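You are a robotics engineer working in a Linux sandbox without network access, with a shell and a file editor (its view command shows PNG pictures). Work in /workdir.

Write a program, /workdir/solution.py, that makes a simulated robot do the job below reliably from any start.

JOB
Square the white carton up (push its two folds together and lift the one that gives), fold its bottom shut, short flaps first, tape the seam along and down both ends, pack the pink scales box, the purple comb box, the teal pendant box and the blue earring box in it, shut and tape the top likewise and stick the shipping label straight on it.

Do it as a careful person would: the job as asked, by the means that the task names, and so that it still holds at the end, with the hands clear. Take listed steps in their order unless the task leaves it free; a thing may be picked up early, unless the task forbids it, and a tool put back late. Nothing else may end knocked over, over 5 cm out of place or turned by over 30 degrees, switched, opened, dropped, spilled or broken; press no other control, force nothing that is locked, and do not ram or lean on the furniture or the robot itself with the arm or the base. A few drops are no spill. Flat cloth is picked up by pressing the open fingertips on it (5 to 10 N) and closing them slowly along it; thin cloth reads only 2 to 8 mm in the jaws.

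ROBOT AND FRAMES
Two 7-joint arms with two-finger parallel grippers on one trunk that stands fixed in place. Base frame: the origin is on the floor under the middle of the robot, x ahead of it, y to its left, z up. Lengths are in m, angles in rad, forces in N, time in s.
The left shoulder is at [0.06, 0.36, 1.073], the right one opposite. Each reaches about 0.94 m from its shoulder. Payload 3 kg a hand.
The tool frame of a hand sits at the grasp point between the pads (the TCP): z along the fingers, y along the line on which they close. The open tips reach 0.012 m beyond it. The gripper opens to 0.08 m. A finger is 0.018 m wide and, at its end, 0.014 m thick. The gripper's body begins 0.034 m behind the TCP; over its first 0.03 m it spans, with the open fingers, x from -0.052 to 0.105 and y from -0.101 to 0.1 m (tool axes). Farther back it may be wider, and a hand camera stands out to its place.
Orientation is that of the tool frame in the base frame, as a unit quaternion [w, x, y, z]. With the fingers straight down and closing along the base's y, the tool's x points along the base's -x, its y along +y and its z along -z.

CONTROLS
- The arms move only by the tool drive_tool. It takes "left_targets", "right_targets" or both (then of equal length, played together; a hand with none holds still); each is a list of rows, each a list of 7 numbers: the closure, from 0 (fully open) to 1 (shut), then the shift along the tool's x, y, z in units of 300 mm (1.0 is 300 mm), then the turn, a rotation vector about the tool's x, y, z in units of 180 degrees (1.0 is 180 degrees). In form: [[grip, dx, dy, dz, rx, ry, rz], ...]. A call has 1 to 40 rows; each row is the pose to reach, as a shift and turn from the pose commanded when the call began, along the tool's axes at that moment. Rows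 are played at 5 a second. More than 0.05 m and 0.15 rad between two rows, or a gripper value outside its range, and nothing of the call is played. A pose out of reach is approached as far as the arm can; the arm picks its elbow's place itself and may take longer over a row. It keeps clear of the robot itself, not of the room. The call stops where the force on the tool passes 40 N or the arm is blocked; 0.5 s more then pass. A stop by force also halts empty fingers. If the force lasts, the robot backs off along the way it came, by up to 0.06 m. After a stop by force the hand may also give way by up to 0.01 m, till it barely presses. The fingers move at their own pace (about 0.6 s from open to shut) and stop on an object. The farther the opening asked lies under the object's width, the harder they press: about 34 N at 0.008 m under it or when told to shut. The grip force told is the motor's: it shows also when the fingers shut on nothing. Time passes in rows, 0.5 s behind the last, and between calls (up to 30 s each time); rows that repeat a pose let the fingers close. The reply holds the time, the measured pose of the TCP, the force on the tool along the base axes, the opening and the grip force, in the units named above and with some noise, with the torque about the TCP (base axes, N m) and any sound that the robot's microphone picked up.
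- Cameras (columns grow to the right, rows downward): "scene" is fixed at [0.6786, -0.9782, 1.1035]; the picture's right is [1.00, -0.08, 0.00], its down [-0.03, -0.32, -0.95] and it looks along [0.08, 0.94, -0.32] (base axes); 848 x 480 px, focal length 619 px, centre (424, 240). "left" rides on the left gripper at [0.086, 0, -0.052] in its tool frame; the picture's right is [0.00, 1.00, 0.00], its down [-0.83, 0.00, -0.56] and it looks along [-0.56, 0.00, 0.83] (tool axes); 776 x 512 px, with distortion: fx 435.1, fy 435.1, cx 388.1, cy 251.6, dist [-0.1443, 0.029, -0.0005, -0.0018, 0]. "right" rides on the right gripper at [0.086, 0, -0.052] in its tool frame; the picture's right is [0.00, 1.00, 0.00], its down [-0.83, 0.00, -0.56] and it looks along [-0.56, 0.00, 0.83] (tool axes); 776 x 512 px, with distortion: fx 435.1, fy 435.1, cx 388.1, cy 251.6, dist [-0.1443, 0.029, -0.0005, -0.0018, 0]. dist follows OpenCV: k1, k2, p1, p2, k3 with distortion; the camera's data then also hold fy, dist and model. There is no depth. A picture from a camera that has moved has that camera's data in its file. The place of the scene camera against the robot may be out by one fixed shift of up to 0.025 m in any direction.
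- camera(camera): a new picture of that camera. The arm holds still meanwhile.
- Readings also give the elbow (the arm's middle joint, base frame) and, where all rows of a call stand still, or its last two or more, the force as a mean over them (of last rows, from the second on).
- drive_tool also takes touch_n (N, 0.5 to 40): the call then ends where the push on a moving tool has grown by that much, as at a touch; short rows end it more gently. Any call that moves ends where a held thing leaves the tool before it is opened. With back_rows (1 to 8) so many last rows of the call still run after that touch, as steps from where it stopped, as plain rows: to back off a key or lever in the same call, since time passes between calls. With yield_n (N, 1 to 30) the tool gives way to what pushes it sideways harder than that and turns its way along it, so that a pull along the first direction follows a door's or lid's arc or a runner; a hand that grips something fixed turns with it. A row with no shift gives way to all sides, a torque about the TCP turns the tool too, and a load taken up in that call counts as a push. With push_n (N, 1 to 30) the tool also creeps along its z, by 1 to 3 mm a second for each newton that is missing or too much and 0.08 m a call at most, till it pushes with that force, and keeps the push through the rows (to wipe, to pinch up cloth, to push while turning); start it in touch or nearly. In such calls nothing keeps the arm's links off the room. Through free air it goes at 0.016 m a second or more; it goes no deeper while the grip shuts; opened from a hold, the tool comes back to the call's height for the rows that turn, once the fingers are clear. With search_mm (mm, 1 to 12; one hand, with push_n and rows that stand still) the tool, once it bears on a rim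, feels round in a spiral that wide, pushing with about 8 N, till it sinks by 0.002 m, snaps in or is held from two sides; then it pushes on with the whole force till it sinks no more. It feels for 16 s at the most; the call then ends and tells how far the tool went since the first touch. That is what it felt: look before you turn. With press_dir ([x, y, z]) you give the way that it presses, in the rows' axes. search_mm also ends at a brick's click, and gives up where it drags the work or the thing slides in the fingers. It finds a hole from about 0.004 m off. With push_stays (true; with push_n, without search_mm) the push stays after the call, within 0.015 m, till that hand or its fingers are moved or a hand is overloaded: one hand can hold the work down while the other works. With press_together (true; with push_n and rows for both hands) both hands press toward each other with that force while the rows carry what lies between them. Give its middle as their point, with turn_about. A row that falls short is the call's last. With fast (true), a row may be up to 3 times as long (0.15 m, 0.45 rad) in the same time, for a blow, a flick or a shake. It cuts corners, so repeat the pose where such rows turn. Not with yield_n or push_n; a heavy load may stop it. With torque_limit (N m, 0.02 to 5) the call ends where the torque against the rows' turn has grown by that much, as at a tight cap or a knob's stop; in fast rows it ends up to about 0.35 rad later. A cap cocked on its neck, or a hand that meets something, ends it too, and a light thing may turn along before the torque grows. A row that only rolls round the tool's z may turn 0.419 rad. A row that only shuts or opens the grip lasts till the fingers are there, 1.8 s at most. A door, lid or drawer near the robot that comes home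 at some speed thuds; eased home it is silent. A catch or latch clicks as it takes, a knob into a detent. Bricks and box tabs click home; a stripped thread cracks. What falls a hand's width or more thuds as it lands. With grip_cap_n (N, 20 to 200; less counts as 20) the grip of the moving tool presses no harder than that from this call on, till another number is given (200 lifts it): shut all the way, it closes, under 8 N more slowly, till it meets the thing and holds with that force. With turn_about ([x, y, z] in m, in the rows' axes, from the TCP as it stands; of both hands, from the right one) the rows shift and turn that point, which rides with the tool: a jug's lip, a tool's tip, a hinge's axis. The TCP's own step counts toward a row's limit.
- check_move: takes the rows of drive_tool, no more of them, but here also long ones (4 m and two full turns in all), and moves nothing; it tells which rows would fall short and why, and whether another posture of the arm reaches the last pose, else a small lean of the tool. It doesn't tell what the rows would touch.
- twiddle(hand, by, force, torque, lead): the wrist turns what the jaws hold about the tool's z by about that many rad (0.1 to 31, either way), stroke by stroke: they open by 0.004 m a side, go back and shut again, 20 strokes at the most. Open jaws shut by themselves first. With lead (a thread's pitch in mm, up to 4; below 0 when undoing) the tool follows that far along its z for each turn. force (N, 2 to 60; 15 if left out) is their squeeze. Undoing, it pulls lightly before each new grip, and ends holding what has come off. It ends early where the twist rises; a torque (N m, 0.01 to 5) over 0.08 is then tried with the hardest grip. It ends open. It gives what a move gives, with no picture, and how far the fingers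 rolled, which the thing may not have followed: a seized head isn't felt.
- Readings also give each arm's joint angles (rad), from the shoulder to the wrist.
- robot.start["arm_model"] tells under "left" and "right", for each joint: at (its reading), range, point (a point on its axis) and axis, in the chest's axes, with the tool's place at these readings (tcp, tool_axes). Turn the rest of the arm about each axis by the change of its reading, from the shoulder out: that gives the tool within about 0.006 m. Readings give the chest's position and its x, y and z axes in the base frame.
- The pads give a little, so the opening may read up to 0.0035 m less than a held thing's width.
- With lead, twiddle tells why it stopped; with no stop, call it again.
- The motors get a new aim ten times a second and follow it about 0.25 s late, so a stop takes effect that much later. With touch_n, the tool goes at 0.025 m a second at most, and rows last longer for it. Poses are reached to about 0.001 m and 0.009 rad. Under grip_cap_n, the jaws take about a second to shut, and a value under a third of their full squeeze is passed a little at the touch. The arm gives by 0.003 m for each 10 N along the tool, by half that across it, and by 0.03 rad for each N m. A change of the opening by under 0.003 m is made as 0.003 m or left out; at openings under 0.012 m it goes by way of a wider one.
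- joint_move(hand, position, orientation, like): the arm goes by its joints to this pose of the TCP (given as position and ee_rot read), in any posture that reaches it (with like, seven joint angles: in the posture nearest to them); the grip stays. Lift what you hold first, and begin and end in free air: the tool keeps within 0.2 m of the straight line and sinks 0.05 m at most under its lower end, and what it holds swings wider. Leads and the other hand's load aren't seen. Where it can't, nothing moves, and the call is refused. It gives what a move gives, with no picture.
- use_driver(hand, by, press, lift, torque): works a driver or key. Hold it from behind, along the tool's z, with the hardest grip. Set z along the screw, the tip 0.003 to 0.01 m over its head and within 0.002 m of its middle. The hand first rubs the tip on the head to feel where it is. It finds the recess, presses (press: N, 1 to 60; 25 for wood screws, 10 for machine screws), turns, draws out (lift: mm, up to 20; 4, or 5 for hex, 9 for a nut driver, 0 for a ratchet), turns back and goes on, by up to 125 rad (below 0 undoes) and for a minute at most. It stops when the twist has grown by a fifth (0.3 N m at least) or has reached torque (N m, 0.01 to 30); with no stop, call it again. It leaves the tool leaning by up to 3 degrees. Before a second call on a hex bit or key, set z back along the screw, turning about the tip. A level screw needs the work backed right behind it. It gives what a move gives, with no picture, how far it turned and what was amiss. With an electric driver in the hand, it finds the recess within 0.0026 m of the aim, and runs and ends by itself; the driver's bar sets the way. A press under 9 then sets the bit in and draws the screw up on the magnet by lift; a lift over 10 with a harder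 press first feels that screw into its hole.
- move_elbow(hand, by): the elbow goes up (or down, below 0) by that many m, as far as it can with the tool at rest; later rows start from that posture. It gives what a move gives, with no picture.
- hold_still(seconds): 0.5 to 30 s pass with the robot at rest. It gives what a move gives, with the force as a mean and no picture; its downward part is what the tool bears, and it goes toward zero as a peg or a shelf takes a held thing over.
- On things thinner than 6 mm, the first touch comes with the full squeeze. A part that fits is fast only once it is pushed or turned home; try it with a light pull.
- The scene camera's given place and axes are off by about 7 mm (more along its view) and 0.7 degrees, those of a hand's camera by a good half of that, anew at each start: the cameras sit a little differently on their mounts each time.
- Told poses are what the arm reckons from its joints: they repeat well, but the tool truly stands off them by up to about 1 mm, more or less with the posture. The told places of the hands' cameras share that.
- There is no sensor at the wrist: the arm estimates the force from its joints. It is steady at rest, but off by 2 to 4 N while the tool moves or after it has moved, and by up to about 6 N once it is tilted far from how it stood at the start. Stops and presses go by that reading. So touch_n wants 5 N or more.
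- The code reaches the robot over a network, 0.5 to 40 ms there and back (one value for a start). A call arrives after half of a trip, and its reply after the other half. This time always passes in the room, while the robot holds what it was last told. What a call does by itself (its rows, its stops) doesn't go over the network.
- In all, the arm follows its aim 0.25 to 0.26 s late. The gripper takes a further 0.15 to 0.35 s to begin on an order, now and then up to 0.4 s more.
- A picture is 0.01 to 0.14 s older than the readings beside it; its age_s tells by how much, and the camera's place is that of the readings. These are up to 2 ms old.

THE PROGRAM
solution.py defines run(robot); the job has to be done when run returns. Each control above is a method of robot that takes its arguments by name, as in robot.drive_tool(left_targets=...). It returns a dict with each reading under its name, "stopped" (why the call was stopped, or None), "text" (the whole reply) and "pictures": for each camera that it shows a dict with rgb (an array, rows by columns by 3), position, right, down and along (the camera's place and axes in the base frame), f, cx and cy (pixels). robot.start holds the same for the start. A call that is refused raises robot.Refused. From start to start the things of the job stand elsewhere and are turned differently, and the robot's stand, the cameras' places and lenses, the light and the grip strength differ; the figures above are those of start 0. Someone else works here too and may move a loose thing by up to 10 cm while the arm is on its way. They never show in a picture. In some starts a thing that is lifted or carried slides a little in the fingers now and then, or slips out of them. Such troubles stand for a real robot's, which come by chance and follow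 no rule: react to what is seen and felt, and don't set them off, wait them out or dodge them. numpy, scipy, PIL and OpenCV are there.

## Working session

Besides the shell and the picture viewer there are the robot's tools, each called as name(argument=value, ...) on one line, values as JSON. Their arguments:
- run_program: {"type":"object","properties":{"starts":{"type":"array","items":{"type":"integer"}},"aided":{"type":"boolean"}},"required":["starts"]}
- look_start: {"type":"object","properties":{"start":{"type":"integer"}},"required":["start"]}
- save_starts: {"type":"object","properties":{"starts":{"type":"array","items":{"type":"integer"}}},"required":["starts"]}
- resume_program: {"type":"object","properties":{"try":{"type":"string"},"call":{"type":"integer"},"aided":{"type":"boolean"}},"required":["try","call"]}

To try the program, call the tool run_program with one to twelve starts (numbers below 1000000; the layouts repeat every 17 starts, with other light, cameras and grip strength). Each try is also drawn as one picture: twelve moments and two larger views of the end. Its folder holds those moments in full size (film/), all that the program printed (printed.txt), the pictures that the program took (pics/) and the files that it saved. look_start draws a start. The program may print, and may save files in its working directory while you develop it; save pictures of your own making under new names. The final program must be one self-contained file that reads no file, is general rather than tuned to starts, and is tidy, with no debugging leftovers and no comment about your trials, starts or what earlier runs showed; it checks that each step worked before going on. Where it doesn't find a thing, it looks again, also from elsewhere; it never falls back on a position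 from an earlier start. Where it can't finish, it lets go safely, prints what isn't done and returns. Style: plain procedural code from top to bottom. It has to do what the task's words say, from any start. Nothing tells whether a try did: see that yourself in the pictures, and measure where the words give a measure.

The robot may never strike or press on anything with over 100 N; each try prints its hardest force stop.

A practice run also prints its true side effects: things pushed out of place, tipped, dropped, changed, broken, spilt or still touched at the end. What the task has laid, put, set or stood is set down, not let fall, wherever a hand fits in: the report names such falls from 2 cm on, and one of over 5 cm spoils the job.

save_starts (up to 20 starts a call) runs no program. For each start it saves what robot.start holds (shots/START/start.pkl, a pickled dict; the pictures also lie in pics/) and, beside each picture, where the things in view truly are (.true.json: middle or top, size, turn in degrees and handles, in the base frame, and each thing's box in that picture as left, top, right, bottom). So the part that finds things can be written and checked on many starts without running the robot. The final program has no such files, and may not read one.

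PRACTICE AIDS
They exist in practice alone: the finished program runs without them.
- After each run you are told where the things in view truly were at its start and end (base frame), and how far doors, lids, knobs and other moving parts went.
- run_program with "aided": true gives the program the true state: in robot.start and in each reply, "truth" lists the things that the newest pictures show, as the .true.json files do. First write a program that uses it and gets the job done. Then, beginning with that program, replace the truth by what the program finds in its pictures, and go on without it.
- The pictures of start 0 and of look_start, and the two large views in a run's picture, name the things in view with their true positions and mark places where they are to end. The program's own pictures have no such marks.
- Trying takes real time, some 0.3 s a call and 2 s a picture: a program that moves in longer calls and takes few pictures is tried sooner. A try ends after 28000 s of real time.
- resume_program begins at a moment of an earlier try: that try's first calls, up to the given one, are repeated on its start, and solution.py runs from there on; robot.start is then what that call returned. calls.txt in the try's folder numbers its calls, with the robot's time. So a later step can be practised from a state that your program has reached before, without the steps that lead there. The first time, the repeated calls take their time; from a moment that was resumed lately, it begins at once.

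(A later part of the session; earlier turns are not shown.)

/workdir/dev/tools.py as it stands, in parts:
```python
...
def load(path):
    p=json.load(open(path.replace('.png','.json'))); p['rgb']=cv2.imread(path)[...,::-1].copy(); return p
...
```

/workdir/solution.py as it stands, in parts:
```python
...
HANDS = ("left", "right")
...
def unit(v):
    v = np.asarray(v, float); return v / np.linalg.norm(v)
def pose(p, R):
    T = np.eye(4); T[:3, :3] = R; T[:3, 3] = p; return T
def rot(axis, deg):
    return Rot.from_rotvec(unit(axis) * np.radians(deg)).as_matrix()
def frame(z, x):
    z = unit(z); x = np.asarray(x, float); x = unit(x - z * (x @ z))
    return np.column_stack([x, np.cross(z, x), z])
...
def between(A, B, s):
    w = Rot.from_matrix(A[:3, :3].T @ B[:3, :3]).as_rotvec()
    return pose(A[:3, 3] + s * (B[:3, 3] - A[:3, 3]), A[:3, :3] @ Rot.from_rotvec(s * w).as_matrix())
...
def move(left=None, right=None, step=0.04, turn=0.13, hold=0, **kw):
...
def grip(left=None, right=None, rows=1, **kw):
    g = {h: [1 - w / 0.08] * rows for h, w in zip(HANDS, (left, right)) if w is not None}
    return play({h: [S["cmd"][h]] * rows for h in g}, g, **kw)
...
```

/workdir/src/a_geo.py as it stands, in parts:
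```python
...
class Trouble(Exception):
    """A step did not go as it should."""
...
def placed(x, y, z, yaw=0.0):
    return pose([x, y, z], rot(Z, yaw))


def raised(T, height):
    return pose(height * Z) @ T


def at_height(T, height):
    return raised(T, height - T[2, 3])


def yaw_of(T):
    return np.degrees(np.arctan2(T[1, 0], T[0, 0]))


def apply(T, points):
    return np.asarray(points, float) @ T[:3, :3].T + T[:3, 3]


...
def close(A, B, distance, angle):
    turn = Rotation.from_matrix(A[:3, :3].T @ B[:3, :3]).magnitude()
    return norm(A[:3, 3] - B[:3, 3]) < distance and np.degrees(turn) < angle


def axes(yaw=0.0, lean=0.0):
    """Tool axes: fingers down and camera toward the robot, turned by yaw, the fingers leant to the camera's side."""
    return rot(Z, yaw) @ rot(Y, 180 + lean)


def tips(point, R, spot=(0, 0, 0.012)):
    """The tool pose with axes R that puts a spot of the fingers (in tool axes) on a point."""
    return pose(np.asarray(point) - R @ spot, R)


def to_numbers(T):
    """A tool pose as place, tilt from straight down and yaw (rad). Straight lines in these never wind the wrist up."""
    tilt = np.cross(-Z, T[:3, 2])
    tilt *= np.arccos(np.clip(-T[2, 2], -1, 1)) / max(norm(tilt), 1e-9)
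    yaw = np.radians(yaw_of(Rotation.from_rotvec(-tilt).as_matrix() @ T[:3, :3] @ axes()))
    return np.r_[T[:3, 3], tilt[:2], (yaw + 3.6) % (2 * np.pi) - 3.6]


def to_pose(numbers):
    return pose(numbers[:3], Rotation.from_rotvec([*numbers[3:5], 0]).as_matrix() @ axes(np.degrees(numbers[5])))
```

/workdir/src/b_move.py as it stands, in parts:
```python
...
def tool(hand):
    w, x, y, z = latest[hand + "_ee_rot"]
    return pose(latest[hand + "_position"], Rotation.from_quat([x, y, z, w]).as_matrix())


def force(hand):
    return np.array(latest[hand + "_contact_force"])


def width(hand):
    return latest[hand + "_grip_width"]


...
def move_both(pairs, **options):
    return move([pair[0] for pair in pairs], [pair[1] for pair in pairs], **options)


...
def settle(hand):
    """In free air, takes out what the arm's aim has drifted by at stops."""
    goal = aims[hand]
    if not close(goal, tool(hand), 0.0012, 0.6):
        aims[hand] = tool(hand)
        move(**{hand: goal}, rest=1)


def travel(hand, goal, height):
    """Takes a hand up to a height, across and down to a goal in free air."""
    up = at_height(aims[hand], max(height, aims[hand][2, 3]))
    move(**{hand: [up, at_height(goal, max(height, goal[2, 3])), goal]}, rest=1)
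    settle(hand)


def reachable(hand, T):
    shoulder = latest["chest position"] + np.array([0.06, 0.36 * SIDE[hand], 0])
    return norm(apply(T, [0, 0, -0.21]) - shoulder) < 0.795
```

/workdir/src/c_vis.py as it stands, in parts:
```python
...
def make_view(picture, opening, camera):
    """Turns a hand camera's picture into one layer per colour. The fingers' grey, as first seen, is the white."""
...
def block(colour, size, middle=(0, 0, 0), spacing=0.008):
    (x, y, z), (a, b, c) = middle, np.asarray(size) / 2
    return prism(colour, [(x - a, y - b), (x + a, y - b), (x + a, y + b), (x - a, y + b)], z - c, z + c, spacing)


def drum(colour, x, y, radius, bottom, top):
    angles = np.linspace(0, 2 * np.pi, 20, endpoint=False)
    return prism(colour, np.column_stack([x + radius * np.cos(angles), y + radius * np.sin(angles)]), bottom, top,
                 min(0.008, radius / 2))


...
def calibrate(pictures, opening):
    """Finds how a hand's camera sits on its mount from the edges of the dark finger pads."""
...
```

View /workdir/dev/m.jpg

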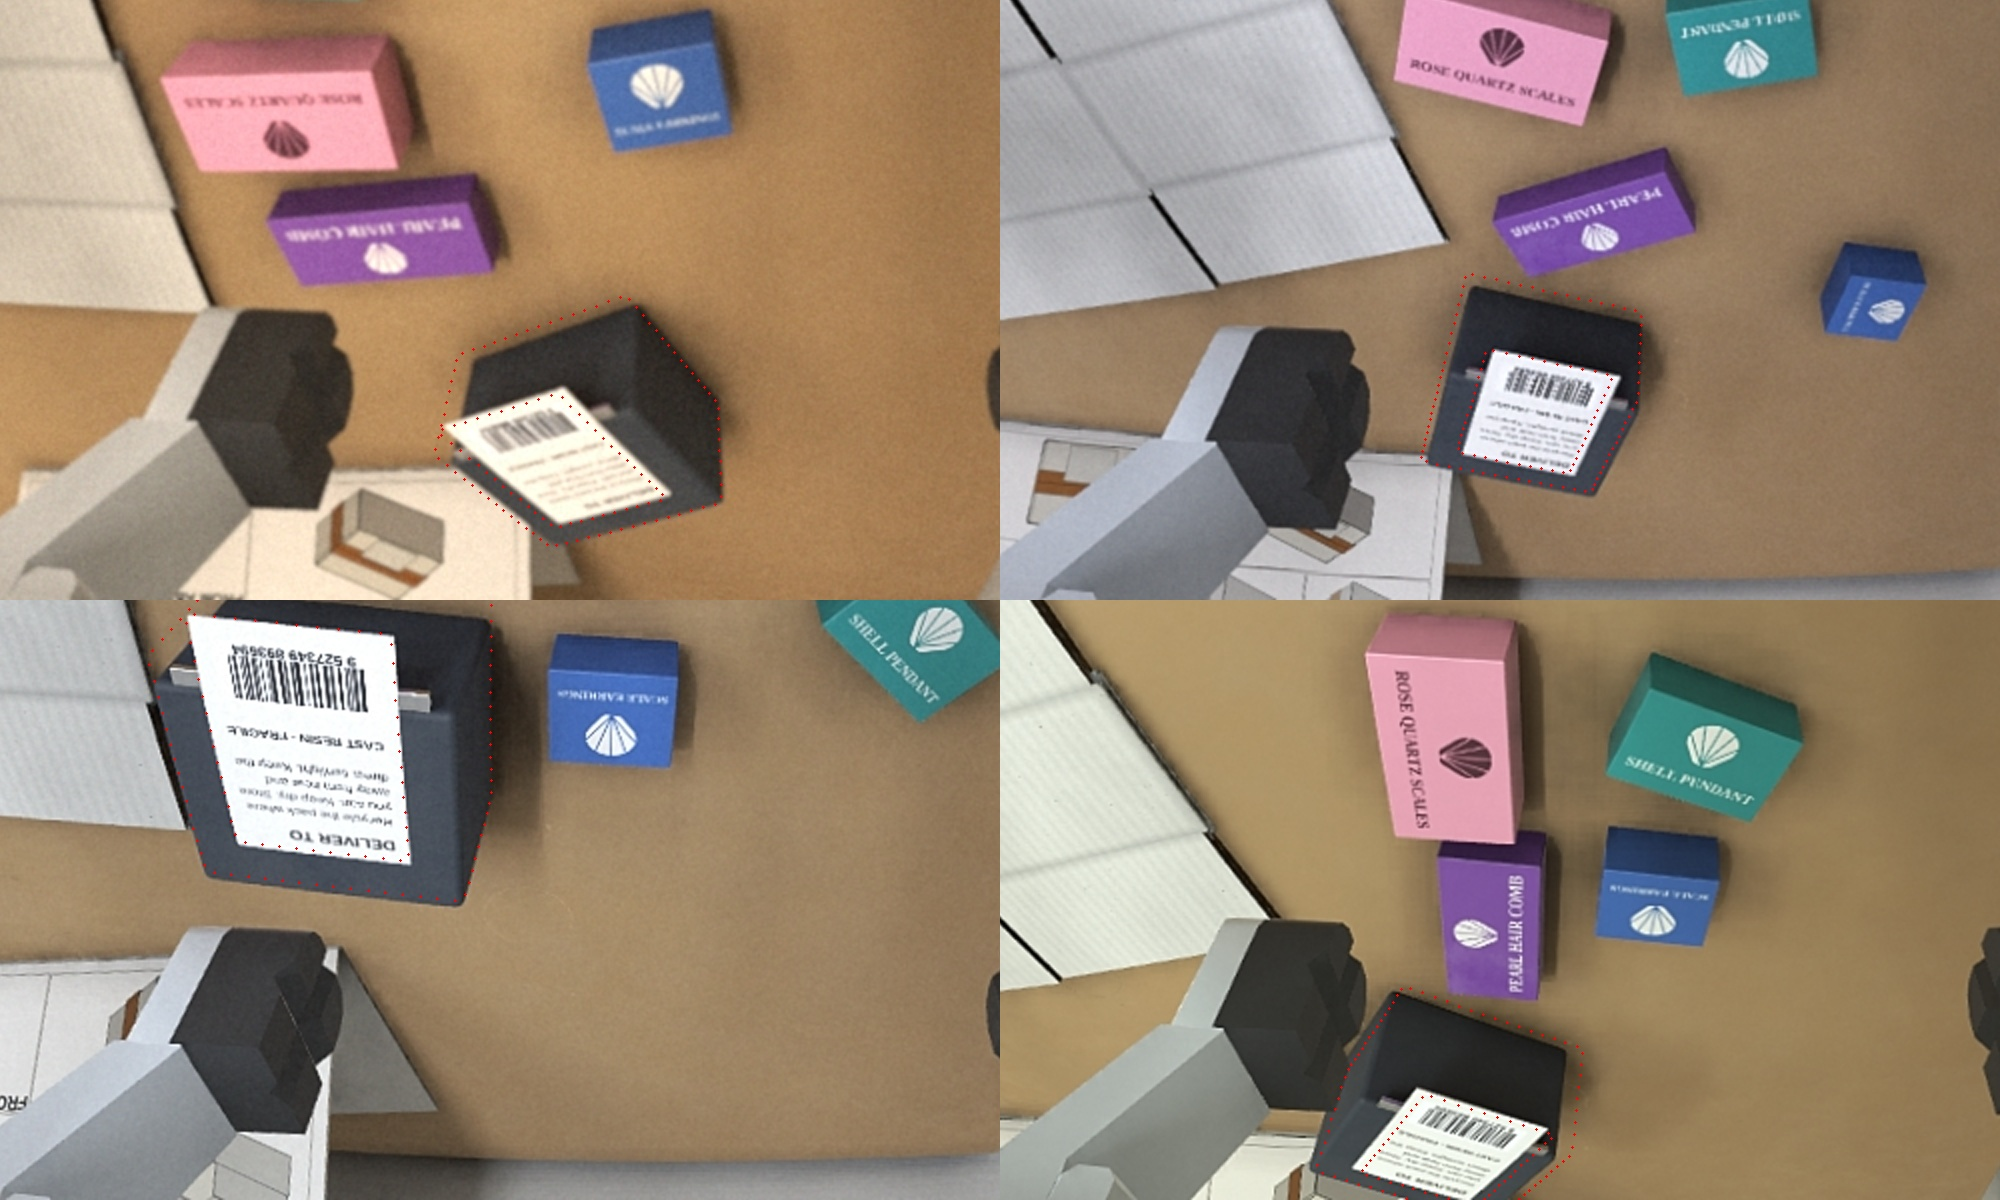

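```bash
cd /workdir; cat > src/d_things.py <<'EOF'


# ---------------------------------------------------------------- the things on the table

TABLE = 0.74  # height of the table top
BOXES = {"pink": (0.1, 0.055, 0.032), "purple": (0.11, 0.05, 0.024), "teal": (0.07, 0.05, 0.028),
         "blue": (0.055, 0.05, 0.03)}

# The carton's lowest and highest corner at each stage, from the middle of its walls.
SHAPES = {"flat": ([-0.137, -0.202, -0.007], [0.137, 0.202, 0.005]),
          "lying": ([-0.136, -0.0888, -0.1235], [0.136, 0.0888, 0.1235]),
          "standing": ([-0.1235, -0.0888, -0.136], [0.1235, 0.0888, 0.136]),
          "bottom up": ([-0.1235, -0.0888, -0.136], [0.1235, 0.0888, 0.0535]),
          "on end": ([-0.136, -0.0888, -0.1235], [0.0535, 0.0888, 0.1235]),
          "open": ([-0.1235, -0.0888, -0.052], [0.1235, 0.0888, 0.136]),
          "shut": ([-0.1235, -0.0888, -0.052], [0.1235, 0.0888, 0.0535])}

# What each thing looks like, and the room it takes as blocks (lowest and highest corner), in its own frame.
models = {name: [block(name, size)] for name, size in BOXES.items()}
models["gun"] = [drum("teal", 0.0345, 0.0092, 0.0365, 0.0259, 0.026),
                 block("teal", (0.121, 0.019, 0.032), (-0.092, -0.017, 0), 0.006)]
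models["label"] = [block("white", (0.114, 0.076, 0.0002), spacing=0.004),
                   block("black", (0.112, 0.116, 0.07), (0.03, 0, -0.04), 0.016)]
solids = {name: [(-np.array(size) / 2, np.array(size) / 2)] for name, size in BOXES.items()}
solids["gun"] = [([-0.153, -0.028, -0.029], [-0.03, -0.005, 0.017]), ([-0.035, -0.045, -0.029], [0.09, 0.063, 0.029]),
                 ([0.09, -0.063, -0.029], [0.154, 0.03, 0.029])]
solids["label"] = [([-0.057, -0.06, -0.075], [0.09, 0.06, 0.002])]

things = {}  # the poses of the things that are on the table
cameras = {}


def look(hand):
    ask("camera", camera=hand)
    return make_view(latest["pictures"][hand], width(hand), cameras[hand])


def see(name, views, radius=0.13):
    """Looks for a thing around its last place. Notes its pose and returns True if it is there."""
    last = things[name]
    spread, step = {"gun": (180, 0.008), "label": (60, 0.008), "carton": (45, 0.012)}.get(name, (90, 0.008))
    found, fit = search(views, models[name], last[:3, 3], radius, yaw_of(last) + np.arange(-spread, spread, 9), step)
    if fit > 0.45:
        things[name] = found
    return fit > 0.45


def locate(name, hand, height=0.98):
    """Finds a thing from above its last place, else from places along the table."""
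    x, y = things[name][:2, 3]
    spots = [(min(x - 0.02, 0.74), y, height, 0.13)] + [(0.56, y + dy, 1.1, 0.45) for dy in (0, 0.18, -0.18)]
    for x, y, z, radius in spots:
        spot = pose([x, y, z], axes())
        if reachable(hand, spot):
            travel(hand, spot, height)
            view = look(hand)
            if see(name, [view], radius):
                return view
    raise Trouble(f"the {name} {'box ' * (name in BOXES)}is not to be seen")


def shape_carton(stage, T):
    """Notes the carton's stage and place. Once it is erect, its flaps are left out of the outline."""
    low, high = np.array(SHAPES[stage])
    colour, *edges = block("white", high - low, (low + high) / 2)
    keep = (edges[0][:, 2] < high[2] - 0.001) | (stage == "flat")
    models["carton"] = [(colour, *(part[keep] for part in edges))]
    solids["carton"] = [(low, high)]
    things["carton"] = at_height(T, TABLE - low[2])


def locate_carton():
    """Both hands stand off at the erect carton's sides and look at it."""
    for distance, height, radius in ((0.28, 0.93, 0.12), (0.36, 1.02, 0.25)):
        x, y = things["carton"][:2, 3]
        move(**{hand: pose([x, y + side * distance, height], axes(side * 90, 85)) for hand, side in SIDE.items()}, rest=1)
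        for hand in HANDS:
            settle(hand)
        if see("carton", [look(hand) for hand in HANDS], radius):
            return things["carton"]
    raise Trouble("the carton does not have the shape it should")


def survey():
    """Calibrates the hand cameras and finds everything on the table."""
    pictures = {hand: [latest["pictures"][hand]] for hand in HANDS}
    for x, left, right in ((0.55, 0.3, -0.5), (0.62, 0.12, -0.26)):
        move(pose([x, left, 1.08], axes()), pose([x, right, 1.08], axes()), rest=1)
        for hand in HANDS:
            ask("camera", camera=hand)
            pictures[hand].append(latest["pictures"][hand])
    views = {}
    for hand in HANDS:
        cameras[hand] = calibrate(pictures[hand], width(hand))
        views[hand] = [make_view(picture, width(hand), cameras[hand]) for picture in pictures[hand][1:]]
    shape_carton("flat", placed(0.7, -0.2, 0))
    things["gun"] = placed(0.75, -0.5, TABLE + 0.029)
    things["label"] = placed(0.8, 0.15, TABLE + 0.075)
    things.update({name: placed(0.72, 0.2, TABLE + size[2] / 2) for name, size in BOXES.items()})
    for name in things:
        hand = "right" if name in ("carton", "gun") else "left"
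        if not see(name, views[hand], 0.3):
            locate(name, hand, 1.05)


# ---------------------------------------------------------------- keeping clear

def cloud(blocks, spacing=0.012):
    """Points that fill blocks."""
    return np.concatenate([np.stack(np.meshgrid(*[np.linspace(a, b, int((b - a) / spacing) + 2) for a, b in zip(*corners)]),
                                    axis=-1).reshape(-1, 3) for corners in blocks])


BODY = np.concatenate([cloud([([-0.025, -0.102, -0.11], [0.025, 0.102, -0.036]),
                              ([-0.052, -0.02, -0.098], [-0.025, 0.02, -0.058]),
                              ([0.025, -0.015, -0.072], [0.108, 0.015, -0.034])]),
                       cloud([([-0.045, -0.045, -0.22], [0.045, 0.045, -0.11])], 0.025)])
FINGER = cloud([([-0.009, 0, -0.015], [0.009, 0.014, 0.012]), ([-0.01, 0, -0.036], [0.01, 0.026, -0.018])])


def hand_points(T, opening):
    finger = FINGER + opening / 2 * Y
    return apply(T, np.concatenate([BODY, finger, finger * [1, -1, 1]]))


def obstacles(*names):
    return [(things[name], low, high) for name in names for low, high in solids[name]]


def others(name):
    """All that stands on the table but one thing, and the board at the table's far side."""
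    return obstacles(*(other for other in things if other != name)) + [(np.eye(4), [0.96, -0.45, 0], [2, 0.1, 2])]


def gap(points, blocks):
    """The least distance of points from blocks; below 0 where they reach into one."""
    least = np.inf
    for T, low, high in blocks:
        local = (points - T[:3, 3]) @ T[:3, :3]
        outside = np.maximum(low - local, local - high)
        least = min(least, (norm(np.maximum(outside, 0), axis=1) + np.minimum(outside.max(1), 0)).min())
    return least
EOF
cat > src/e_boxes.py <<'EOF'


# ---------------------------------------------------------------- the boxes

WORK = placed(0.645, -0.147, 0)  # where the erect carton stands: both hands reach all round it
CARRY = 0.965  # a height at which a held box passes over the open flaps

# The hand fits into the carton only across its middle, 0.028 m to one side, so the boxes are stacked there.
# For each: that side, where its middle goes across the carton, and how high its bottom is over the table.
STACK = {"pink": (1, 0, 0.004), "purple": (1, 0, 0.036), "teal": (1, 0.036, 0.06), "blue": (-1, -0.036, 0.06)}


def box_grasp(name, B, blocks, room=0.006):
    """The grasp with the most room for the left hand on a box at B, or None."""
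    side, across, _ = STACK[name]
    best = None
    for yaw in yaw_of(B) + np.arange(-360, 361, 180):
        if -170 < yaw < 80:
            T = tips([*B[:2, 3], TABLE + 0.016], axes(yaw), (0.028 - side * across, 0, 0))
            if reachable("left", T) and reachable("left", at_height(T, CARRY)):
                free = min(gap(hand_points(T, BOXES[name][1] + 0.016), blocks), 0.02 - abs(yaw) * 1e-5)
                if free > room:
                    best, room = T, free
    return best


def drag_path(name, keep_out):
    """Tool poses that slide a box under two fingertips to where it can be grasped, outside keep_out."""
    B, blocks, outline = things[name], others(name), cloud(solids[name])
    x, y, z = B[:3, 3]
    shifts = np.arange(-0.16, 0.161, 0.02)
    changes = sorted(((dx, dy, turn) for dx in shifts for dy in shifts for turn in range(-60, 61, 30)),
                     key=lambda change: np.hypot(*change[:2]) + abs(change[2]) / 1500)
    room = min(0.005, gap(apply(B, outline), blocks) - 0.001)
    for dx, dy, turn in changes:
        goal = placed(x + dx, y + dy, z, yaw_of(B) + turn)
        if (x + dx < min(x, 0.62) or y + dy > max(y, 0.4) or gap(apply(goal, outline), blocks + keep_out) < 0.012
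                or box_grasp(name, goal, blocks + keep_out, 0.012) is None):
            continue
        slides = [between(B, goal, share) for share in np.linspace(0, 1, 7)]
        if min(gap(apply(T, outline), blocks) for T in slides) < room:
            continue
        for lean in (0, -20, 20):
            for yaw in (0, -30, 30, -60, 60, -90, -120):
                spot = tips([x, y, TABLE + BOXES[name][2]], axes(yaw, lean), (-0.009 * np.sign(lean), 0, 0.012))
                path = [T @ inv(B) @ spot for T in slides]
                if yaw + turn < 80 and all(reachable("left", T) and gap(hand_points(T, 0.02), blocks) > 0.008
                                           for T in [raised(spot, 0.05), *path]):
                    return path
    raise Trouble(f"there is no room to take the {name} box")


def hover(name, hand, T, height):
    """Goes to T and looks again. True if the thing is still about where it was."""
    before = things[name]
    travel(hand, T, height)
    if see(name, [look(hand)]):
        return close(before, things[name], 0.008, 8)
    move(**{hand: at_height(T, height)})
    locate(name, hand, height)
    return False


def drag_box(name, keep_out=()):
    path = drag_path(name, list(keep_out))
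    before = things[name]
    grip(left=0.02)
    if not hover(name, "left", raised(path[0], 0.04), 0.93):
        return
    path = [pose(things[name][:3, 3] - before[:3, 3]) @ T for T in path]
    move(left=raised(path[0], 0.01), step=0.01, touch_n=6)
    if move(left=raised(path[0], -0.006), step=0.002, touch_n=5):
        height = aims["left"][2, 3] - 0.0015
        move(left=[at_height(T, height) for T in path], step=0.008, turn=0.06, rest=1)
        things[name] = path[-1] @ inv(path[0]) @ things[name]
    move(left=raised(aims["left"], 0.05))
    locate(name, "left")


def clear_boxes(keep_out):
    """Slides the boxes out of the given blocks."""
    for _ in range(10):
        gaps = {name: gap(apply(things[name], cloud(solids[name])), keep_out) for name in BOXES}
        name = min(gaps, key=gaps.get)
        if gaps[name] > 0:
            return
        drag_box(name, keep_out)
    raise Trouble("the boxes are in the carton's way")


def pick_box(name):
    view = locate(name, "left")
    for other in things:
        if other in BOXES and other != name:
            see(other, [view])
    for _ in range(8):
        grasp = box_grasp(name, things[name], others(name))
        if grasp is None:
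            drag_box(name)
            continue
        before = things[name]
        grip(left=BOXES[name][1] + 0.016)
        if not hover(name, "left", raised(grasp, 0.045), CARRY):
            continue
        grasp = things[name] @ inv(before) @ grasp
        move(left=raised(grasp, 0.035))
        if not move(left=grasp, step=0.004, rest=1, touch_n=6):
            grip(left=0, grip_cap_n=20)
            if abs(width("left") - BOXES[name][1]) < 0.007:
                return
            grip(left=0.07)
        locate(name, "left")
    raise Trouble(f"the {name} box could not be grasped")


def stow_box(name):
    """Carries the held box into the carton and sets it down on the stack."""
    side, across, bottom = STACK[name]
    K = at_height(things["carton"], TABLE + bottom)
    place = K @ pose([0, side * 0.028, 0.016], axes(side * 90))
    travel("left", at_height(place, CARRY), CARRY)
    if move(left=raised(place, 0.022), step=0.005, touch_n=12):
        raise Trouble("the hand does not fit into the carton")
    move(left=raised(place, -0.003), step=0.002, touch_n=5)
    grip(left=width("left") + 0.012)
    move(left=at_height(place, CARRY), step=0.02, rest=1)
    things[name] = K @ placed(0, across, BOXES[name][2] / 2, 90)
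    if not see(name, [look("left")], 0.04):
        raise Trouble(f"the {name} box is not where it was put")


def pack_boxes():
    true_up("open")
    move(right=pose([0.55, -0.5, 1.05], axes()))
    for name in BOXES:
        pick_box(name)
        stow_box(name)
        del things[name]
EOF
cat > src/f_carton.py <<'EOF'


# ---------------------------------------------------------------- squaring and turning the carton

def at_folds(F, left, right, leans=(8, 8), depths=(0.008, 0.008)):
    """Both hands' poses with the fingers' inner edges, so far from their tips, at points (y, z) over the table."""
    return [at_height(F, TABLE) @ tips([0, *point], axes(side * 90, lean), (0.009, 0, 0.012 - depth))
            for side, point, lean, depth in zip((1, -1), (left, right), leans, depths)]


def squeeze():
    return (force("left")[1] - force("right")[1]) / 2


def lay_out():
    """Slides the flat carton, and any box in its way, so that there is room at both folds and at the work place."""
    fixed, outline = obstacles("gun", "label"), cloud(solids["carton"], 0.02)

    def worth(F):
        hands = np.concatenate([hand_points(T, 0.05) for T in at_folds(F, (0.216, 0.01), (-0.216, 0.01))])
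        points = np.concatenate([hands, apply(F, outline)])
        return (min(gap(points, fixed), 0.015) + 0.1 * min(gap(points, obstacles(*BOXES)), 0.02)
                - 0.01 * abs(F[1, 3] - WORK[1, 3]))

    for _ in range(4):
        F = things["carton"]
        goal = max((placed(0.66, y, F[2, 3]) for y in np.arange(-0.33, -0.1, 0.005)), key=worth)
        clear_boxes([(goal, [-0.145, -0.21, -1], [0.145, 0.212, 0.01]), (goal, [-0.05, 0, -1], [0.05, 0.245, 0.01]),
                     (WORK, [-0.14, -0.1, 0], [0.24, 0.105, 0.93])])
        if close(F, goal, 0.008, 3):
            return
        grip(0.05, 0.05)
        pair = at_folds(F, (0.15, 0.012), (-0.15, 0.014), (0, 0), (0, 0))
        for hand, T in zip(HANDS, pair):
            travel(hand, raised(T, 0.06), 0.95)
        if see("carton", [look(hand) for hand in HANDS]) and close(F, things["carton"], 0.01, 3):
            for hand, T in zip(HANDS, pair):
                move(**{hand: raised(T, 0.008)}, step=0.015)
                move(**{hand: raised(T, -0.012)}, step=0.002, touch_n=5)
            pair = [raised(aims[hand], -0.0015) for hand in HANDS]
            move_both([pair] + [[between(F, goal, share) @ inv(F) @ T for T in pair] for share in np.linspace(0.1, 1, 10)],
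                      step=0.006, turn=0.04, rest=1)
            things["carton"] = goal
        move(*(at_height(aims[hand], 1.02) for hand in HANDS), rest=1)
        if not see("carton", [look(hand) for hand in HANDS]):
            locate("carton", "right", 1.08)
    raise Trouble("the flat carton could not be laid out")


# While the carton opens, its bottom corner stays on the table and both folds rise. Each line gives:
# the slope of the long and of the short wall, the hands' leans, how far along its wall each hand is,
# how deep below the fingertips each bears, how far the corner has slid, and the slack at each hand.
OPENING = np.array([[0, 0, 8, 8, 0.24, 0.17, 0.008, 0.008, 0, 0],
                    [0, 10, 8, 8, 0.24, 0.17, 0.008, 0.008, 0, 0],
                    [0, 30, 15, 8, 0.24, 0.17, 0.008, 0.008, 0, 0.002],
                    [15, 40, 25, 8, 0.24, 0.17, 0.008, 0.008, 0.015, 0.003],
                    [26, 54, 38, 15, 0.24, 0.17, 0.008, 0.008, 0.05, 0.002],
                    [34, 66, 52, 25, 0.24, 0.17, 0.008, 0.008, 0.09, 0.003],
                    [45, 72, 65, 40, 0.235, 0.17, 0.004, 0.004, 0.13, 0.004],
                    [57, 75, 75, 58, 0.225, 0.165, 0, 0, 0.13, 0.004],
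                    [68, 45, 78, 58, 0.225, 0.165, 0, 0, 0.13, 0.004],
                    [70, 20, 78, 52, 0.225, 0.165, 0, 0, 0.13, 0.004]])


def heading(degrees):
    return np.array([np.cos(np.radians(degrees)), np.sin(np.radians(degrees))])


def open_tube(F, half):
    """From fingers that press both folds, half apart from F: opens the carton past square and leaves it lying."""
    def pair(long, short, left_lean, right_lean, left, right, left_depth, right_depth, slid, slack):
        corner = np.array([half - 0.24 + slid, 0.009])
        return at_folds(F, corner + left * heading(long) + [slack, 0],
                        corner + (right + 2 * half - 0.41) * heading(180 - short) - [slack, 0],
                        (left_lean, right_lean), (left_depth, right_depth))

    def follow(lines):
        move_both([pair(*line) for a, b in zip(lines, lines[1:]) for line in np.linspace(a, b, 13)[1:]], rest=2)

    def upright(slope, slack):
        left = np.array([half - 0.106, 0.009]) + 0.225 * heading(slope)
        return at_folds(F, left, left + (0.1775 + slack) * heading(slope + 90), (85, 85), (0, 0))

    follow(OPENING[:8])
    inward = 0.012 * unit(aims["right"][:3, 3] - aims["left"][:3, 3])
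    move(pose(inward) @ aims["left"], pose(-inward) @ aims["right"], step=0.0015, touch_n=6)
    ask("hold_still", seconds=4)
    follow(OPENING[7:])
    move(right=pose(-0.03 * Y) @ aims["right"], step=0.005)
    move(right=upright(90, 0.03)[1])
    move(left=[upright(slope, 0)[0] for slope in np.linspace(70, 90, 11)], rest=2)
    move(right=upright(90, -0.001)[1], step=0.005, rest=2)
    move(*(pose(0.03 * side * Y) @ aims[hand] for hand, side in SIDE.items()), step=0.005, rest=2)
    shape_carton("lying", F @ pose([0, half - 0.1945, 0]))


def square_up():
    lay_out()
    F = things["carton"]
    grip(0.05, 0.05)
    for hand, T in zip(HANDS, at_folds(F, (0.215, 0.1), (-0.215, 0.1))):
        travel(hand, T, 0.95)
    move(*at_folds(F, (0.215, 0.025), (-0.215, 0.025)), step=0.015, touch_n=8)
    if move(*at_folds(F, (0.215, 0.01), (-0.215, 0.01)), step=0.004, rest=2, touch_n=8):
        raise Trouble("there is no room beside the carton's folds")
    for half in np.arange(0.209, 0.194, -0.002):
        move(*at_folds(F, (half, 0.01), (-half, 0.01)), rest=2)
        if squeeze() > 7:
            break
    else:
        raise Trouble("the fingers do not meet the folds")
    open_tube(F, half)
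    locate_carton()
    carry_carton("standing", WORK, 90, (0.05, 0), 90, 0.07)


def carry_carton(stage, goal, pitch, hold, lean, opening):
    """Presses the long walls between both hands and moves the carton to goal, just over the table, pitching it forward.

    stage is what it then is; hold (x, z) and lean say where and how the fingers then bear on it.
    """
    K, corners = things["carton"], cloud([SHAPES[stage]], 1)

    def pair(share, half, lift):
        T = between(K, goal, share) @ pose([0, 0, 0], rot(Y, pitch * (share - 1)))
        T = raised(T, TABLE + lift - apply(T, corners)[:, 2].min())
        return [T @ tips([hold[0], side * half, hold[1]], axes(side * 90, lean), (0.009 * (lean < 90), 0, 0.012))
                for side in (1, -1)]

    grip(opening, opening)
    move_both([pair(0, 0.15, 0.05), pair(0, 0.125, 0)])
    move(*pair(0, 0.096, 0), step=0.008, rest=2)
    for half in np.arange(0.087, 0.08, -0.001):
        move(*pair(0, half, 0.003), step=0.002, rest=2)
        if squeeze() > 8:
            break
    else:
        raise Trouble("the fingers do not meet the carton's walls")
    move_both([pair(share, half, 0.005) for share in np.linspace(0, 1, 25)], step=0.012, rest=2)
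    move(*pair(1, half, 0.002), step=0.003, rest=1)
    move(*pair(1, 0.11, 0.002), step=0.005, rest=1)
    move(*pair(1, 0.15, 0.05))
    shape_carton(stage, goal)


def true_up(stage):
    """Finds the carton and, where need be, moves it back to the work place. Returns its pose."""
    for _ in range(4):
        K = locate_carton()
        if close(at_height(K, 0), WORK, 0.008, 2.5):
            return K
        carry_carton(stage, WORK, 0, (0, 0.03), 70, 0.07)
    raise Trouble("the carton does not stay in its place")


def turn_over():
    shape_carton("bottom up", things["carton"])
    locate_carton()
    carry_carton("on end", pose(0.055 * X) @ WORK, 90, (0.02, 0), 90, 0.03)
    locate_carton()
    carry_carton("open", WORK, 90, (0.02, 0.037), 70, 0.07)


# ---------------------------------------------------------------- folding

def fold_short_flaps(C):
    """Bends both end flaps far in, each with one finger of an open hand, so that they stay flat. C: between the creases."""
    def pair(inward, z, lean, pitch):
        return [C @ tips([end * (0.1218 - inward), 0, z], rot(Y, -pitch * (end > 0)) @ axes(-90 * end, lean), (0, -0.054, 0.012))
                for end in (-1, 1)]

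    grip(0.08, 0.08)
    move(C @ pose([-0.18, 0.15, 0.15], axes(90, 30)), C @ pose([0.12, -0.16, 0.15], axes(-90, 30)))
    move(*pair(-0.015, 0.115, 20, 25))
    move(*pair(-0.015, 0.072, 20, 22), step=0.01)
    move_both([pair(0.005, 0.072, 20, 20), pair(0.02, 0.069, 20, 18), pair(0.032, 0.062, 20, 16), pair(0.042, 0.045, 20, 14),
               pair(0.042, 0.02, 18, 10)], step=0.005, rest=1)
    blocked = move_both([pair(0.04, 0, 16, 5), pair(0.038, -0.036, 15, 0), pair(0.027, -0.037, 15, 0)],
                        step=0.003, rest=3, touch_n=25)
    move_both([pair(0.038, -0.025, 15, 0), pair(0.04, 0.02, 16, 5), pair(0.042, 0.1, 20, 12)], step=0.008)
    move(C @ pose([-0.15, 0.14, 0.13], axes(90, 40)), C @ pose([0.1, -0.14, 0.13], axes(-90, 40)))
    return not blocked


def fold_long_flaps(C):
    """Bends both long flaps down flat and lets them spring back half way. False if they jam."""
    def pair(angle, off):
        radius, lean = 0.065 - angle * 0.0001, 65 - 0.1 * max(angle - 45, 0)
        y, z = [0.0868, 0.001] + radius * heading(90 + angle) + (0.0108 + off) * heading(angle)
        return [C @ tips([-0.025 * side, side * y, z], axes(side * 90, lean), (0, 0, 0.005)) for side in (1, -1)]

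    grip(0.05, 0.05)
    move_both([pair(0, 0.03), pair(0, 0.008)], rest=1)
    reached = 0
    for angle in (45, 90):
        if move_both([pair(a, 0) for a in np.linspace(reached, angle, 12)], rest=3, touch_n=20):
            break
        reached = angle
    move_both([pair(a, 0.003) for a in np.linspace(reached, 0, 12)])
    return reached == 90


def fold_flaps(stage):
    for _ in range(3):
        C = raised(true_up(stage), 0.0505)
        if fold_short_flaps(C) and fold_long_flaps(C):
            return
    raise Trouble("the flaps do not fold down")
EOF
cat > src/g_tape.py <<'EOF'


# ---------------------------------------------------------------- taping

GRIP = pose([-0.05, -0.0165, 0], axes(0, -7))  # the right tool in the gun's frame; the camera backs the handle
ROLLER = pose([0.1425, -0.0515, 0])
GUN_WAITS = placed(0.66, -0.4, 0.98, -80)
END = 0.1235  # from the carton's middle to an end wall


def take_gun():
    """Grasps the tape gun and lifts it."""
    grip(right=0.05, grip_cap_n=200)
    locate("gun", "right")
    for _ in range(5):
        if hover("gun", "right", raised(things["gun"] @ pose(0.05 * X) @ GRIP, 0.12), 0.9):
            before = things["gun"]
            if not hover("gun", "right", raised(before @ GRIP, 0.055), 0.82):
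                continue
            things["gun"] = before
            if not move(right=before @ GRIP, step=0.005, rest=2, touch_n=8):
                grip(right=0)
                if abs(width("right") - 0.022) < 0.004:
                    move(right=raised(before @ GRIP, 0.15), step=0.02, rest=2)
                    return
                grip(right=0.05)
            locate("gun", "right")
    raise Trouble("the tape gun could not be grasped")


def put_gun_back():
    G = things["gun"] @ GRIP
    move(right=raised(G, 0.1), step=0.02, turn=0.06)
    move(right=raised(G, 0.025), step=0.015, rest=2)
    move(right=raised(G, -0.004), step=0.002, touch_n=5)
    grip(right=0.05)
    move(right=raised(G, 0.2))


def rolling(S, x, z, slant, y=0.0):
    """The right tool's pose with the gun's roller at a point of S, the gun slanting back from upright."""
    return S @ pose([x, y, z], np.column_stack([-Z, X, -Y]) @ rot(Z, slant)) @ inv(ROLLER) @ GRIP


def lay_tape(S):
    """Rolls tape up the far end, along the seam and down the near end, and cuts it. S: the middle of the shut flaps."""
    def on_both_flaps(z):
        return S @ tips([-0.07, 0, z], axes(0, -25), (0.009, 0, 0.012))

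    def on_left_flap(y, z):
        return S @ tips([0, y, z], axes(-90, -35), (0.009, 0, 0.012))

    grip(left=0.064)
    travel("left", on_both_flaps(0.09), S[2, 3] + 0.13)
    move(left=on_both_flaps(0.004), step=0.006)
    move(left=on_both_flaps(-0.003), step=0.002, rest=2)

    move(right=rolling(S, 0.16, 0.02, 0, -0.15), turn=0.08)
    move(right=rolling(S, 0.16, -0.05, 0), rest=2)
    settle("right")
    move(right=rolling(S, 0.14, -0.05, 0), step=0.005)
    move(right=rolling(S, END + 0.004, -0.05, 0), step=0.002, rest=2)
    move(right=rolling(S, END + 0.004, -0.003, 0), step=0.004, rest=2)
    move(right=[rolling(S, *([END - 0.007, -0.002] + 0.011 * heading(a)), a / 6) for a in (20, 40, 60, 75, 90)], rest=2)
    move(right=rolling(S, 0.07, 0.008, 15), step=0.004, rest=2)

    move(left=[on_both_flaps(0.02), pose([0, 0.16, 0.03]) @ on_both_flaps(0.02)], step=0.02)
    grip(left=0.08)
    move(left=[on_left_flap(0.12, 0.06), on_left_flap(0.062, 0.01)])
    move(left=on_left_flap(0.062, -0.008), step=0.002, rest=2)
    move(right=rolling(S, 0, 0.008, 35), step=0.006, rest=2)
    move(right=rolling(S, 0.003 - END, 0.008, 48), step=0.005, rest=2)

    move(right=[rolling(S, x - END, z, 54) for x, z in ((-0.003, 0.007), (-0.008, 0.003), (-0.012, -0.003), (-0.013, -0.008))],
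         step=0.002, rest=2)
    move(right=rolling(S, -0.007 - END, -0.008, 56), step=0.002, rest=2)
    move(right=rolling(S, -0.007 - END, -0.06, 56), step=0.004, rest=2)
    sounds.clear()
    for slant in (45, 40, 35, 30):
        move(right=rolling(S, -0.009 - END, -0.06, slant), step=0.008, rest=3)
        if "snap" in sounds:
            break
    move(right=[rolling(S, -0.05 - END, -0.06, 40), rolling(S, -0.05 - END, 0.05, 20), rolling(S, -0.05 - END, 0.05, 20, -0.2)],
         step=0.01)


def tape_seam(stage):
    shape_carton(stage, things["carton"])
    S = raised(true_up(stage), 0.0535)
    take_gun()
    move(right=GUN_WAITS @ GRIP, step=0.01, turn=0.06)
    lay_tape(S)
    move(right=GUN_WAITS @ GRIP, step=0.03, turn=0.08)
    put_gun_back()
    move(left=raised(aims["left"], 0.1))
    travel("left", S @ pose([-0.06, 0, 0.17], axes()), S[2, 3] + 0.15)
    look("left")
    move(left=pose(0.3 * Y) @ aims["left"])


# ---------------------------------------------------------------- the label

def pinching(L, ahead, z, pitch):
    """The left tool's pose with the jaws one above the other, pointing along L's x and pitch degrees down."""
    return L @ tips([ahead, 0, z], rot(Y, pitch - 90) @ axes(-90))


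def peel_label():
    grip(left=0.04)
    locate("label", "left")
    for _ in range(5):
        if hover("label", "left", things["label"] @ pose([-0.01, 0, 0.09], axes()), 0.93):
            break
    E = things["label"] @ pose(-0.057 * X)
    travel("left", pinching(E, -0.04, 0.12, 45), 0.93)
    move(left=pinching(E, -0.015, 0.03, 45), rest=1)
    look("left")
    move(left=pinching(E, 0.016, 0, 45), step=0.004, rest=2, touch_n=8)
    grip(left=0.02)
    move(left=pinching(E, 0.021, 0.017, 45), step=0.004, rest=2)
    grip(left=0, grip_cap_n=200)
    move(left=[pinching(E, ahead, z, 45) for ahead, z in ((0.025, 0.035), (0.033, 0.06), (0.033, 0.14))], step=0.008, rest=2)
    look("left")


def stick_label():
    shape_carton("shut", things["carton"])
    L = locate_carton() @ pose([0, 0.045, 0.0535])

    def thumb(x, y, z):
        return L @ tips([x, y, z], axes(-90, 55), (-0.009, 0, 0.012))

    peel_label()
    move(left=pinching(L, 0.012, 0.11, 55), step=0.02, rest=3)
    settle("left")
    look("left")
    move(left=[pinching(L, ahead, z, 55) for ahead, z in ((0.012, 0.087), (0.005, 0.075), (-0.006, 0.06), (-0.018, 0.045),
                                                         (-0.027, 0.03), (-0.031, 0.02))], step=0.005, rest=2)
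    grip(right=0.05)
    move(right=thumb(0.07, -0.15, 0.1))
    move(right=thumb(0.07, -0.005, 0.02), step=0.02, rest=2)
    move(right=thumb(0.07, -0.005, -0.005), step=0.003, rest=2)
    grip(left=0.012)
    move(left=[pinching(L, ahead, z, 55) for ahead, z in ((-0.04, 0.018), (-0.06, 0.018), (-0.07, 0.02), (-0.09, 0.06))], step=0.003)
    move(left=pose([0, 0.25, 0.08]) @ aims["left"])
    move(right=thumb(0.07, -0.005, 0.02), step=0.01)
    grip(right=0.024)
    for x in (0.019, -0.019):
        move(right=thumb(x, -0.005, 0.02), step=0.01)
        move(right=thumb(x, -0.005, -0.005), step=0.003, rest=3)
        move(right=thumb(x, -0.005, 0.02), step=0.01)
    move(right=thumb(0, -0.25, 0.12))
    travel("left", L @ pose([-0.02, 0, 0.12], axes()), 1.0)
    look("left")
    move(left=pose(0.3 * Y) @ aims["left"])
EOF
cat > src/h_run.py <<'EOF'


# ---------------------------------------------------------------- the job

STEPS = [("find the things", survey),
         ("square the carton up", square_up),
         ("fold the bottom shut", lambda: fold_flaps("standing")),
         ("tape the bottom", lambda: tape_seam("bottom up")),
         ("turn the carton over", turn_over),
         ("pack the boxes", pack_boxes),
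         ("fold the top shut", lambda: fold_flaps("open")),
         ("tape the top", lambda: tape_seam("shut")),
         ("stick the label on", stick_label)]


def run(robot):
    latest.update(robot.start, robot=robot)
    for hand in HANDS:
        aims[hand], jaws[hand] = tool(hand), 0.08
    for number, (_, step) in enumerate(STEPS):
        try:
            step()
        except Trouble as trouble:
            print(f"Stopped because {trouble}. Not done: {', '.join(name for name, _ in STEPS[number:])}.")
            return
    print("The carton is packed, taped and labelled.")
EOF
cat > dev/hooks.py <<'EOF'


# ======================= development hooks =======================
import sys, json, pickle, glob, time, traceback
LOG = open("log.txt", "w"); CK = open("ck.pkl", "wb"); D = {"n": 0, "calls": 0, "T": {}, "last": {}}
NAMES = {"pink": "pink scales box", "purple": "purple comb box", "teal": "teal pendant box", "blue": "blue earring box", "gun": "teal tape gun", "label": "shipping label"}
def log(*a): print(*a, file=LOG, flush=True)
def where():
    f = sys._getframe(2); out = []
    while f and f.f_code.co_name != "run":
        if f.f_code.co_name not in ("ask", "drive", "move", "move_both", "<listcomp>", "<lambda>", "<dictcomp>", "<genexpr>", "_ask", "_see", "_look", "_wrapped"): out.append(f)
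        f = f.f_back
    return "/".join(g.f_code.co_name for g in out[:2][::-1]) + ":%d" % (out[0].f_lineno if out else 0)
def carton_text(T):
    c = T.get("white carton")
    return "" if not c else "C%s y%s t%s %s" % (c["centre"], c["yaw"], c["tilt"], " ".join("%s=%d" % ("".join(w[0].upper() if w == "back" else w[0] for w in k.split()[2:4]), round(t["now"])) for k, t in sorted(T.items()) if "now" in t and abs(t["now"]) > 1.5 and k.split()[2:4] not in (["back", "wall"], ["right", "wall"])))
def truth_changes():
    T = D["T"] = {t["name"]: t for t in latest.get("truth") or []}; out = []
    now = {"carton": carton_text(T), **{k: "%s%s y%s t%s" % (k, T[n]["centre"], T[n]["yaw"], T[n]["tilt"]) for k, n in NAMES.items() if n in T}}
    for k, s in now.items():
        if s and D["last"].get(k) != s: out.append(s); D["last"][k] = s
    return "; ".join(out).replace(", ", " ").replace("0.", ".")
_ask0, _see0, _look0 = ask, see, look
def _ask(control, **a):
    D["calls"] += 1
    try: _ask0(control, **a)
    except Trouble as e: log("REFUSED", where(), e); raise
    ch = truth_changes()
    if control != "camera":
        hs = [h for h in HANDS if h + "_targets" in a] or HANDS
        extra = [l[:140] for l in latest["text"].split("\n") if not l.startswith(("left_", "right_", "chest", "t:", "truth")) and l.strip()]
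        extra = ["TOUCH" if "as much as was asked" in l else l for l in extra]
        log("%d t%.0f %s" % (D["calls"], latest["t"], where()), *["%s%s F%s w%.0f" % (h[0], np.round(np.array(latest[h + "_position"]) * 1000).astype(int).tolist(), np.round(force(h)).astype(int).tolist(), width(h) * 1000) for h in hs], *extra)
    if ch: log("     =", ch)
def _see(name, views, radius=0.13):
    t0 = time.process_time(); ok = _see0(name, views, radius); T = things[name]; t = D["T"].get(NAMES.get(name)); err = ""
    if t: err = "err %s %.0f" % (np.round((T[:3, 3] - t["centre"]) * 1000).astype(int), (yaw_of(T) - t["yaw"] + 45) % 90 - 45)
    log("   see", name, ok, "%.2f" % D.get("fit", 0), T[:2, 3].round(4), "%.1f" % yaw_of(T), err, "%.1fs" % (time.process_time() - t0))
    return ok
_search0 = search
def search(*a):
    r = _search0(*a); D["fit"] = r[1]; return r
def snap(cam, tag=""):
    ask("camera", camera=cam); keep(cam, tag)
def keep(cam, tag):
    D["n"] += 1; p = latest["pictures"][cam]; nm = "v%03d_%s_%s" % (D["n"], cam, tag)
    cv2.imwrite(nm + ".png", p["rgb"][..., ::-1])
    json.dump({**{k: np.asarray(v).tolist() for k, v in p.items() if k != "rgb"}, "truth": latest.get("truth"), "hands": {h: tool(h).tolist() for h in HANDS}, "opening": width(cam) if cam in HANDS else 0, "things": {k: v.tolist() for k, v in things.items()}}, open(nm + ".json", "w"))
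    log("   pic", nm)
def _look(hand):
    v = _look0(hand); keep(hand, where().split("/")[-1].split(":")[0]); return v
ask, see, look = _ask, _see, _look
STATE = ("aims", "jaws", "things", "cameras", "models", "solids")
def run(robot):
    latest.update(robot.start, robot=robot); first = 0; t0 = time.time()
    for hand in HANDS: aims[hand], jaws[hand] = tool(hand), 0.08
    if latest["t"] > 0:
        best = None
        for f in sorted(glob.glob("/workdir/runs/*/ck.pkl")):
            with open(f, "rb") as fh:
                while True:
                    try: e = pickle.load(fh)
                    except Exception: break
                    if abs(e["t"] - latest["t"]) < 20 and np.abs(np.array(e["at"]) - [latest[h + "_position"] for h in HANDS]).max() < 0.002 and (best is None or abs(e["t"] - latest["t"]) <= abs(best["t"] - latest["t"])): best = e
        first = best["step"]; D["calls"] = best["calls"]
        for k in STATE:
            if k in best: globals()[k].update(best[k])
    for number, (name, step) in list(enumerate(STEPS))[first:LAST]:
        pickle.dump({"step": number, "t": latest["t"], "calls": D["calls"], "at": [latest[h + "_position"] for h in HANDS], **{k: globals()[k] for k in STATE}}, CK); CK.flush()
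        log("#### STEP %d %s at call %d t%.0f real %.0f" % (number, name, D["calls"], latest["t"], time.time() - t0))
        try:
            if number and SCENE: snap("scene", "step%d" % number)
            step()
        except Trouble as trouble:
            log("TROUBLE", trouble, [(f.name, f.lineno) for f in traceback.extract_tb(trouble.__traceback__)][1:]); log(latest["text"][-400:]); print("TROUBLE", name, trouble)
            snap("scene", "trouble"); snap("left", "trouble"); snap("right", "trouble"); return
    snap("scene", "end"); log("DONE real %.0f" % (time.time() - t0))
EOF
cat > src/mk.sh <<'EOF'
#!/bin/bash
# mk.sh: final build. mk.sh dev [LAST] [extra.py]: with hooks
cd /workdir; cat src/[a-h]_*.py > solution.py
if [ "$1" = dev ]; then cat dev/hooks.py >> solution.py; echo "LAST, SCENE = ${2:-99}, True" >> solution.py; [ -n "$3" ] && cat $3 >> solution.py; fi
python3 -c "import solution" && wc -l solution.py
EOF
chmod +x src/mk.sh; src/mk.sh dev
python3 - <<'EOF'
import sys; sys.path.insert(0,'/workdir')
import os; os.chdir('/tmp')
from solution import *
for T in (pose([0,0,0],axes(90,85)),pose([0,0,0],rot(X,-90)@axes()),rolling(np.eye(4),0,0,56),rolling(np.eye(4),0,0,0),GUN_WAITS@GRIP,pinching(np.eye(4),0,0,45)):
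    q=to_numbers(T); print(np.degrees(q[3:]).round(), close(T,to_pose(q),1e-6,1e-4))
for end in (-1,1):
    R=rot(X,20*end)@rot(Z,-90*end)@axes(); print(np.allclose(R,axes(-90*end,20)),0.054*np.sign(R[0,1])*-end)
print(len(BODY),len(FINGER))
EOF
```

```text
1087 solution.py
[-85.   0.  90.] True
[-90.  -0.   0.] True
[ 86.  -9. -40.] True
[ 83.  -0. -90.] True
[ -7.  -1. -80.] True
[ -0. -45. -90.] True
True -0.054
True -0.054
1322 72
```

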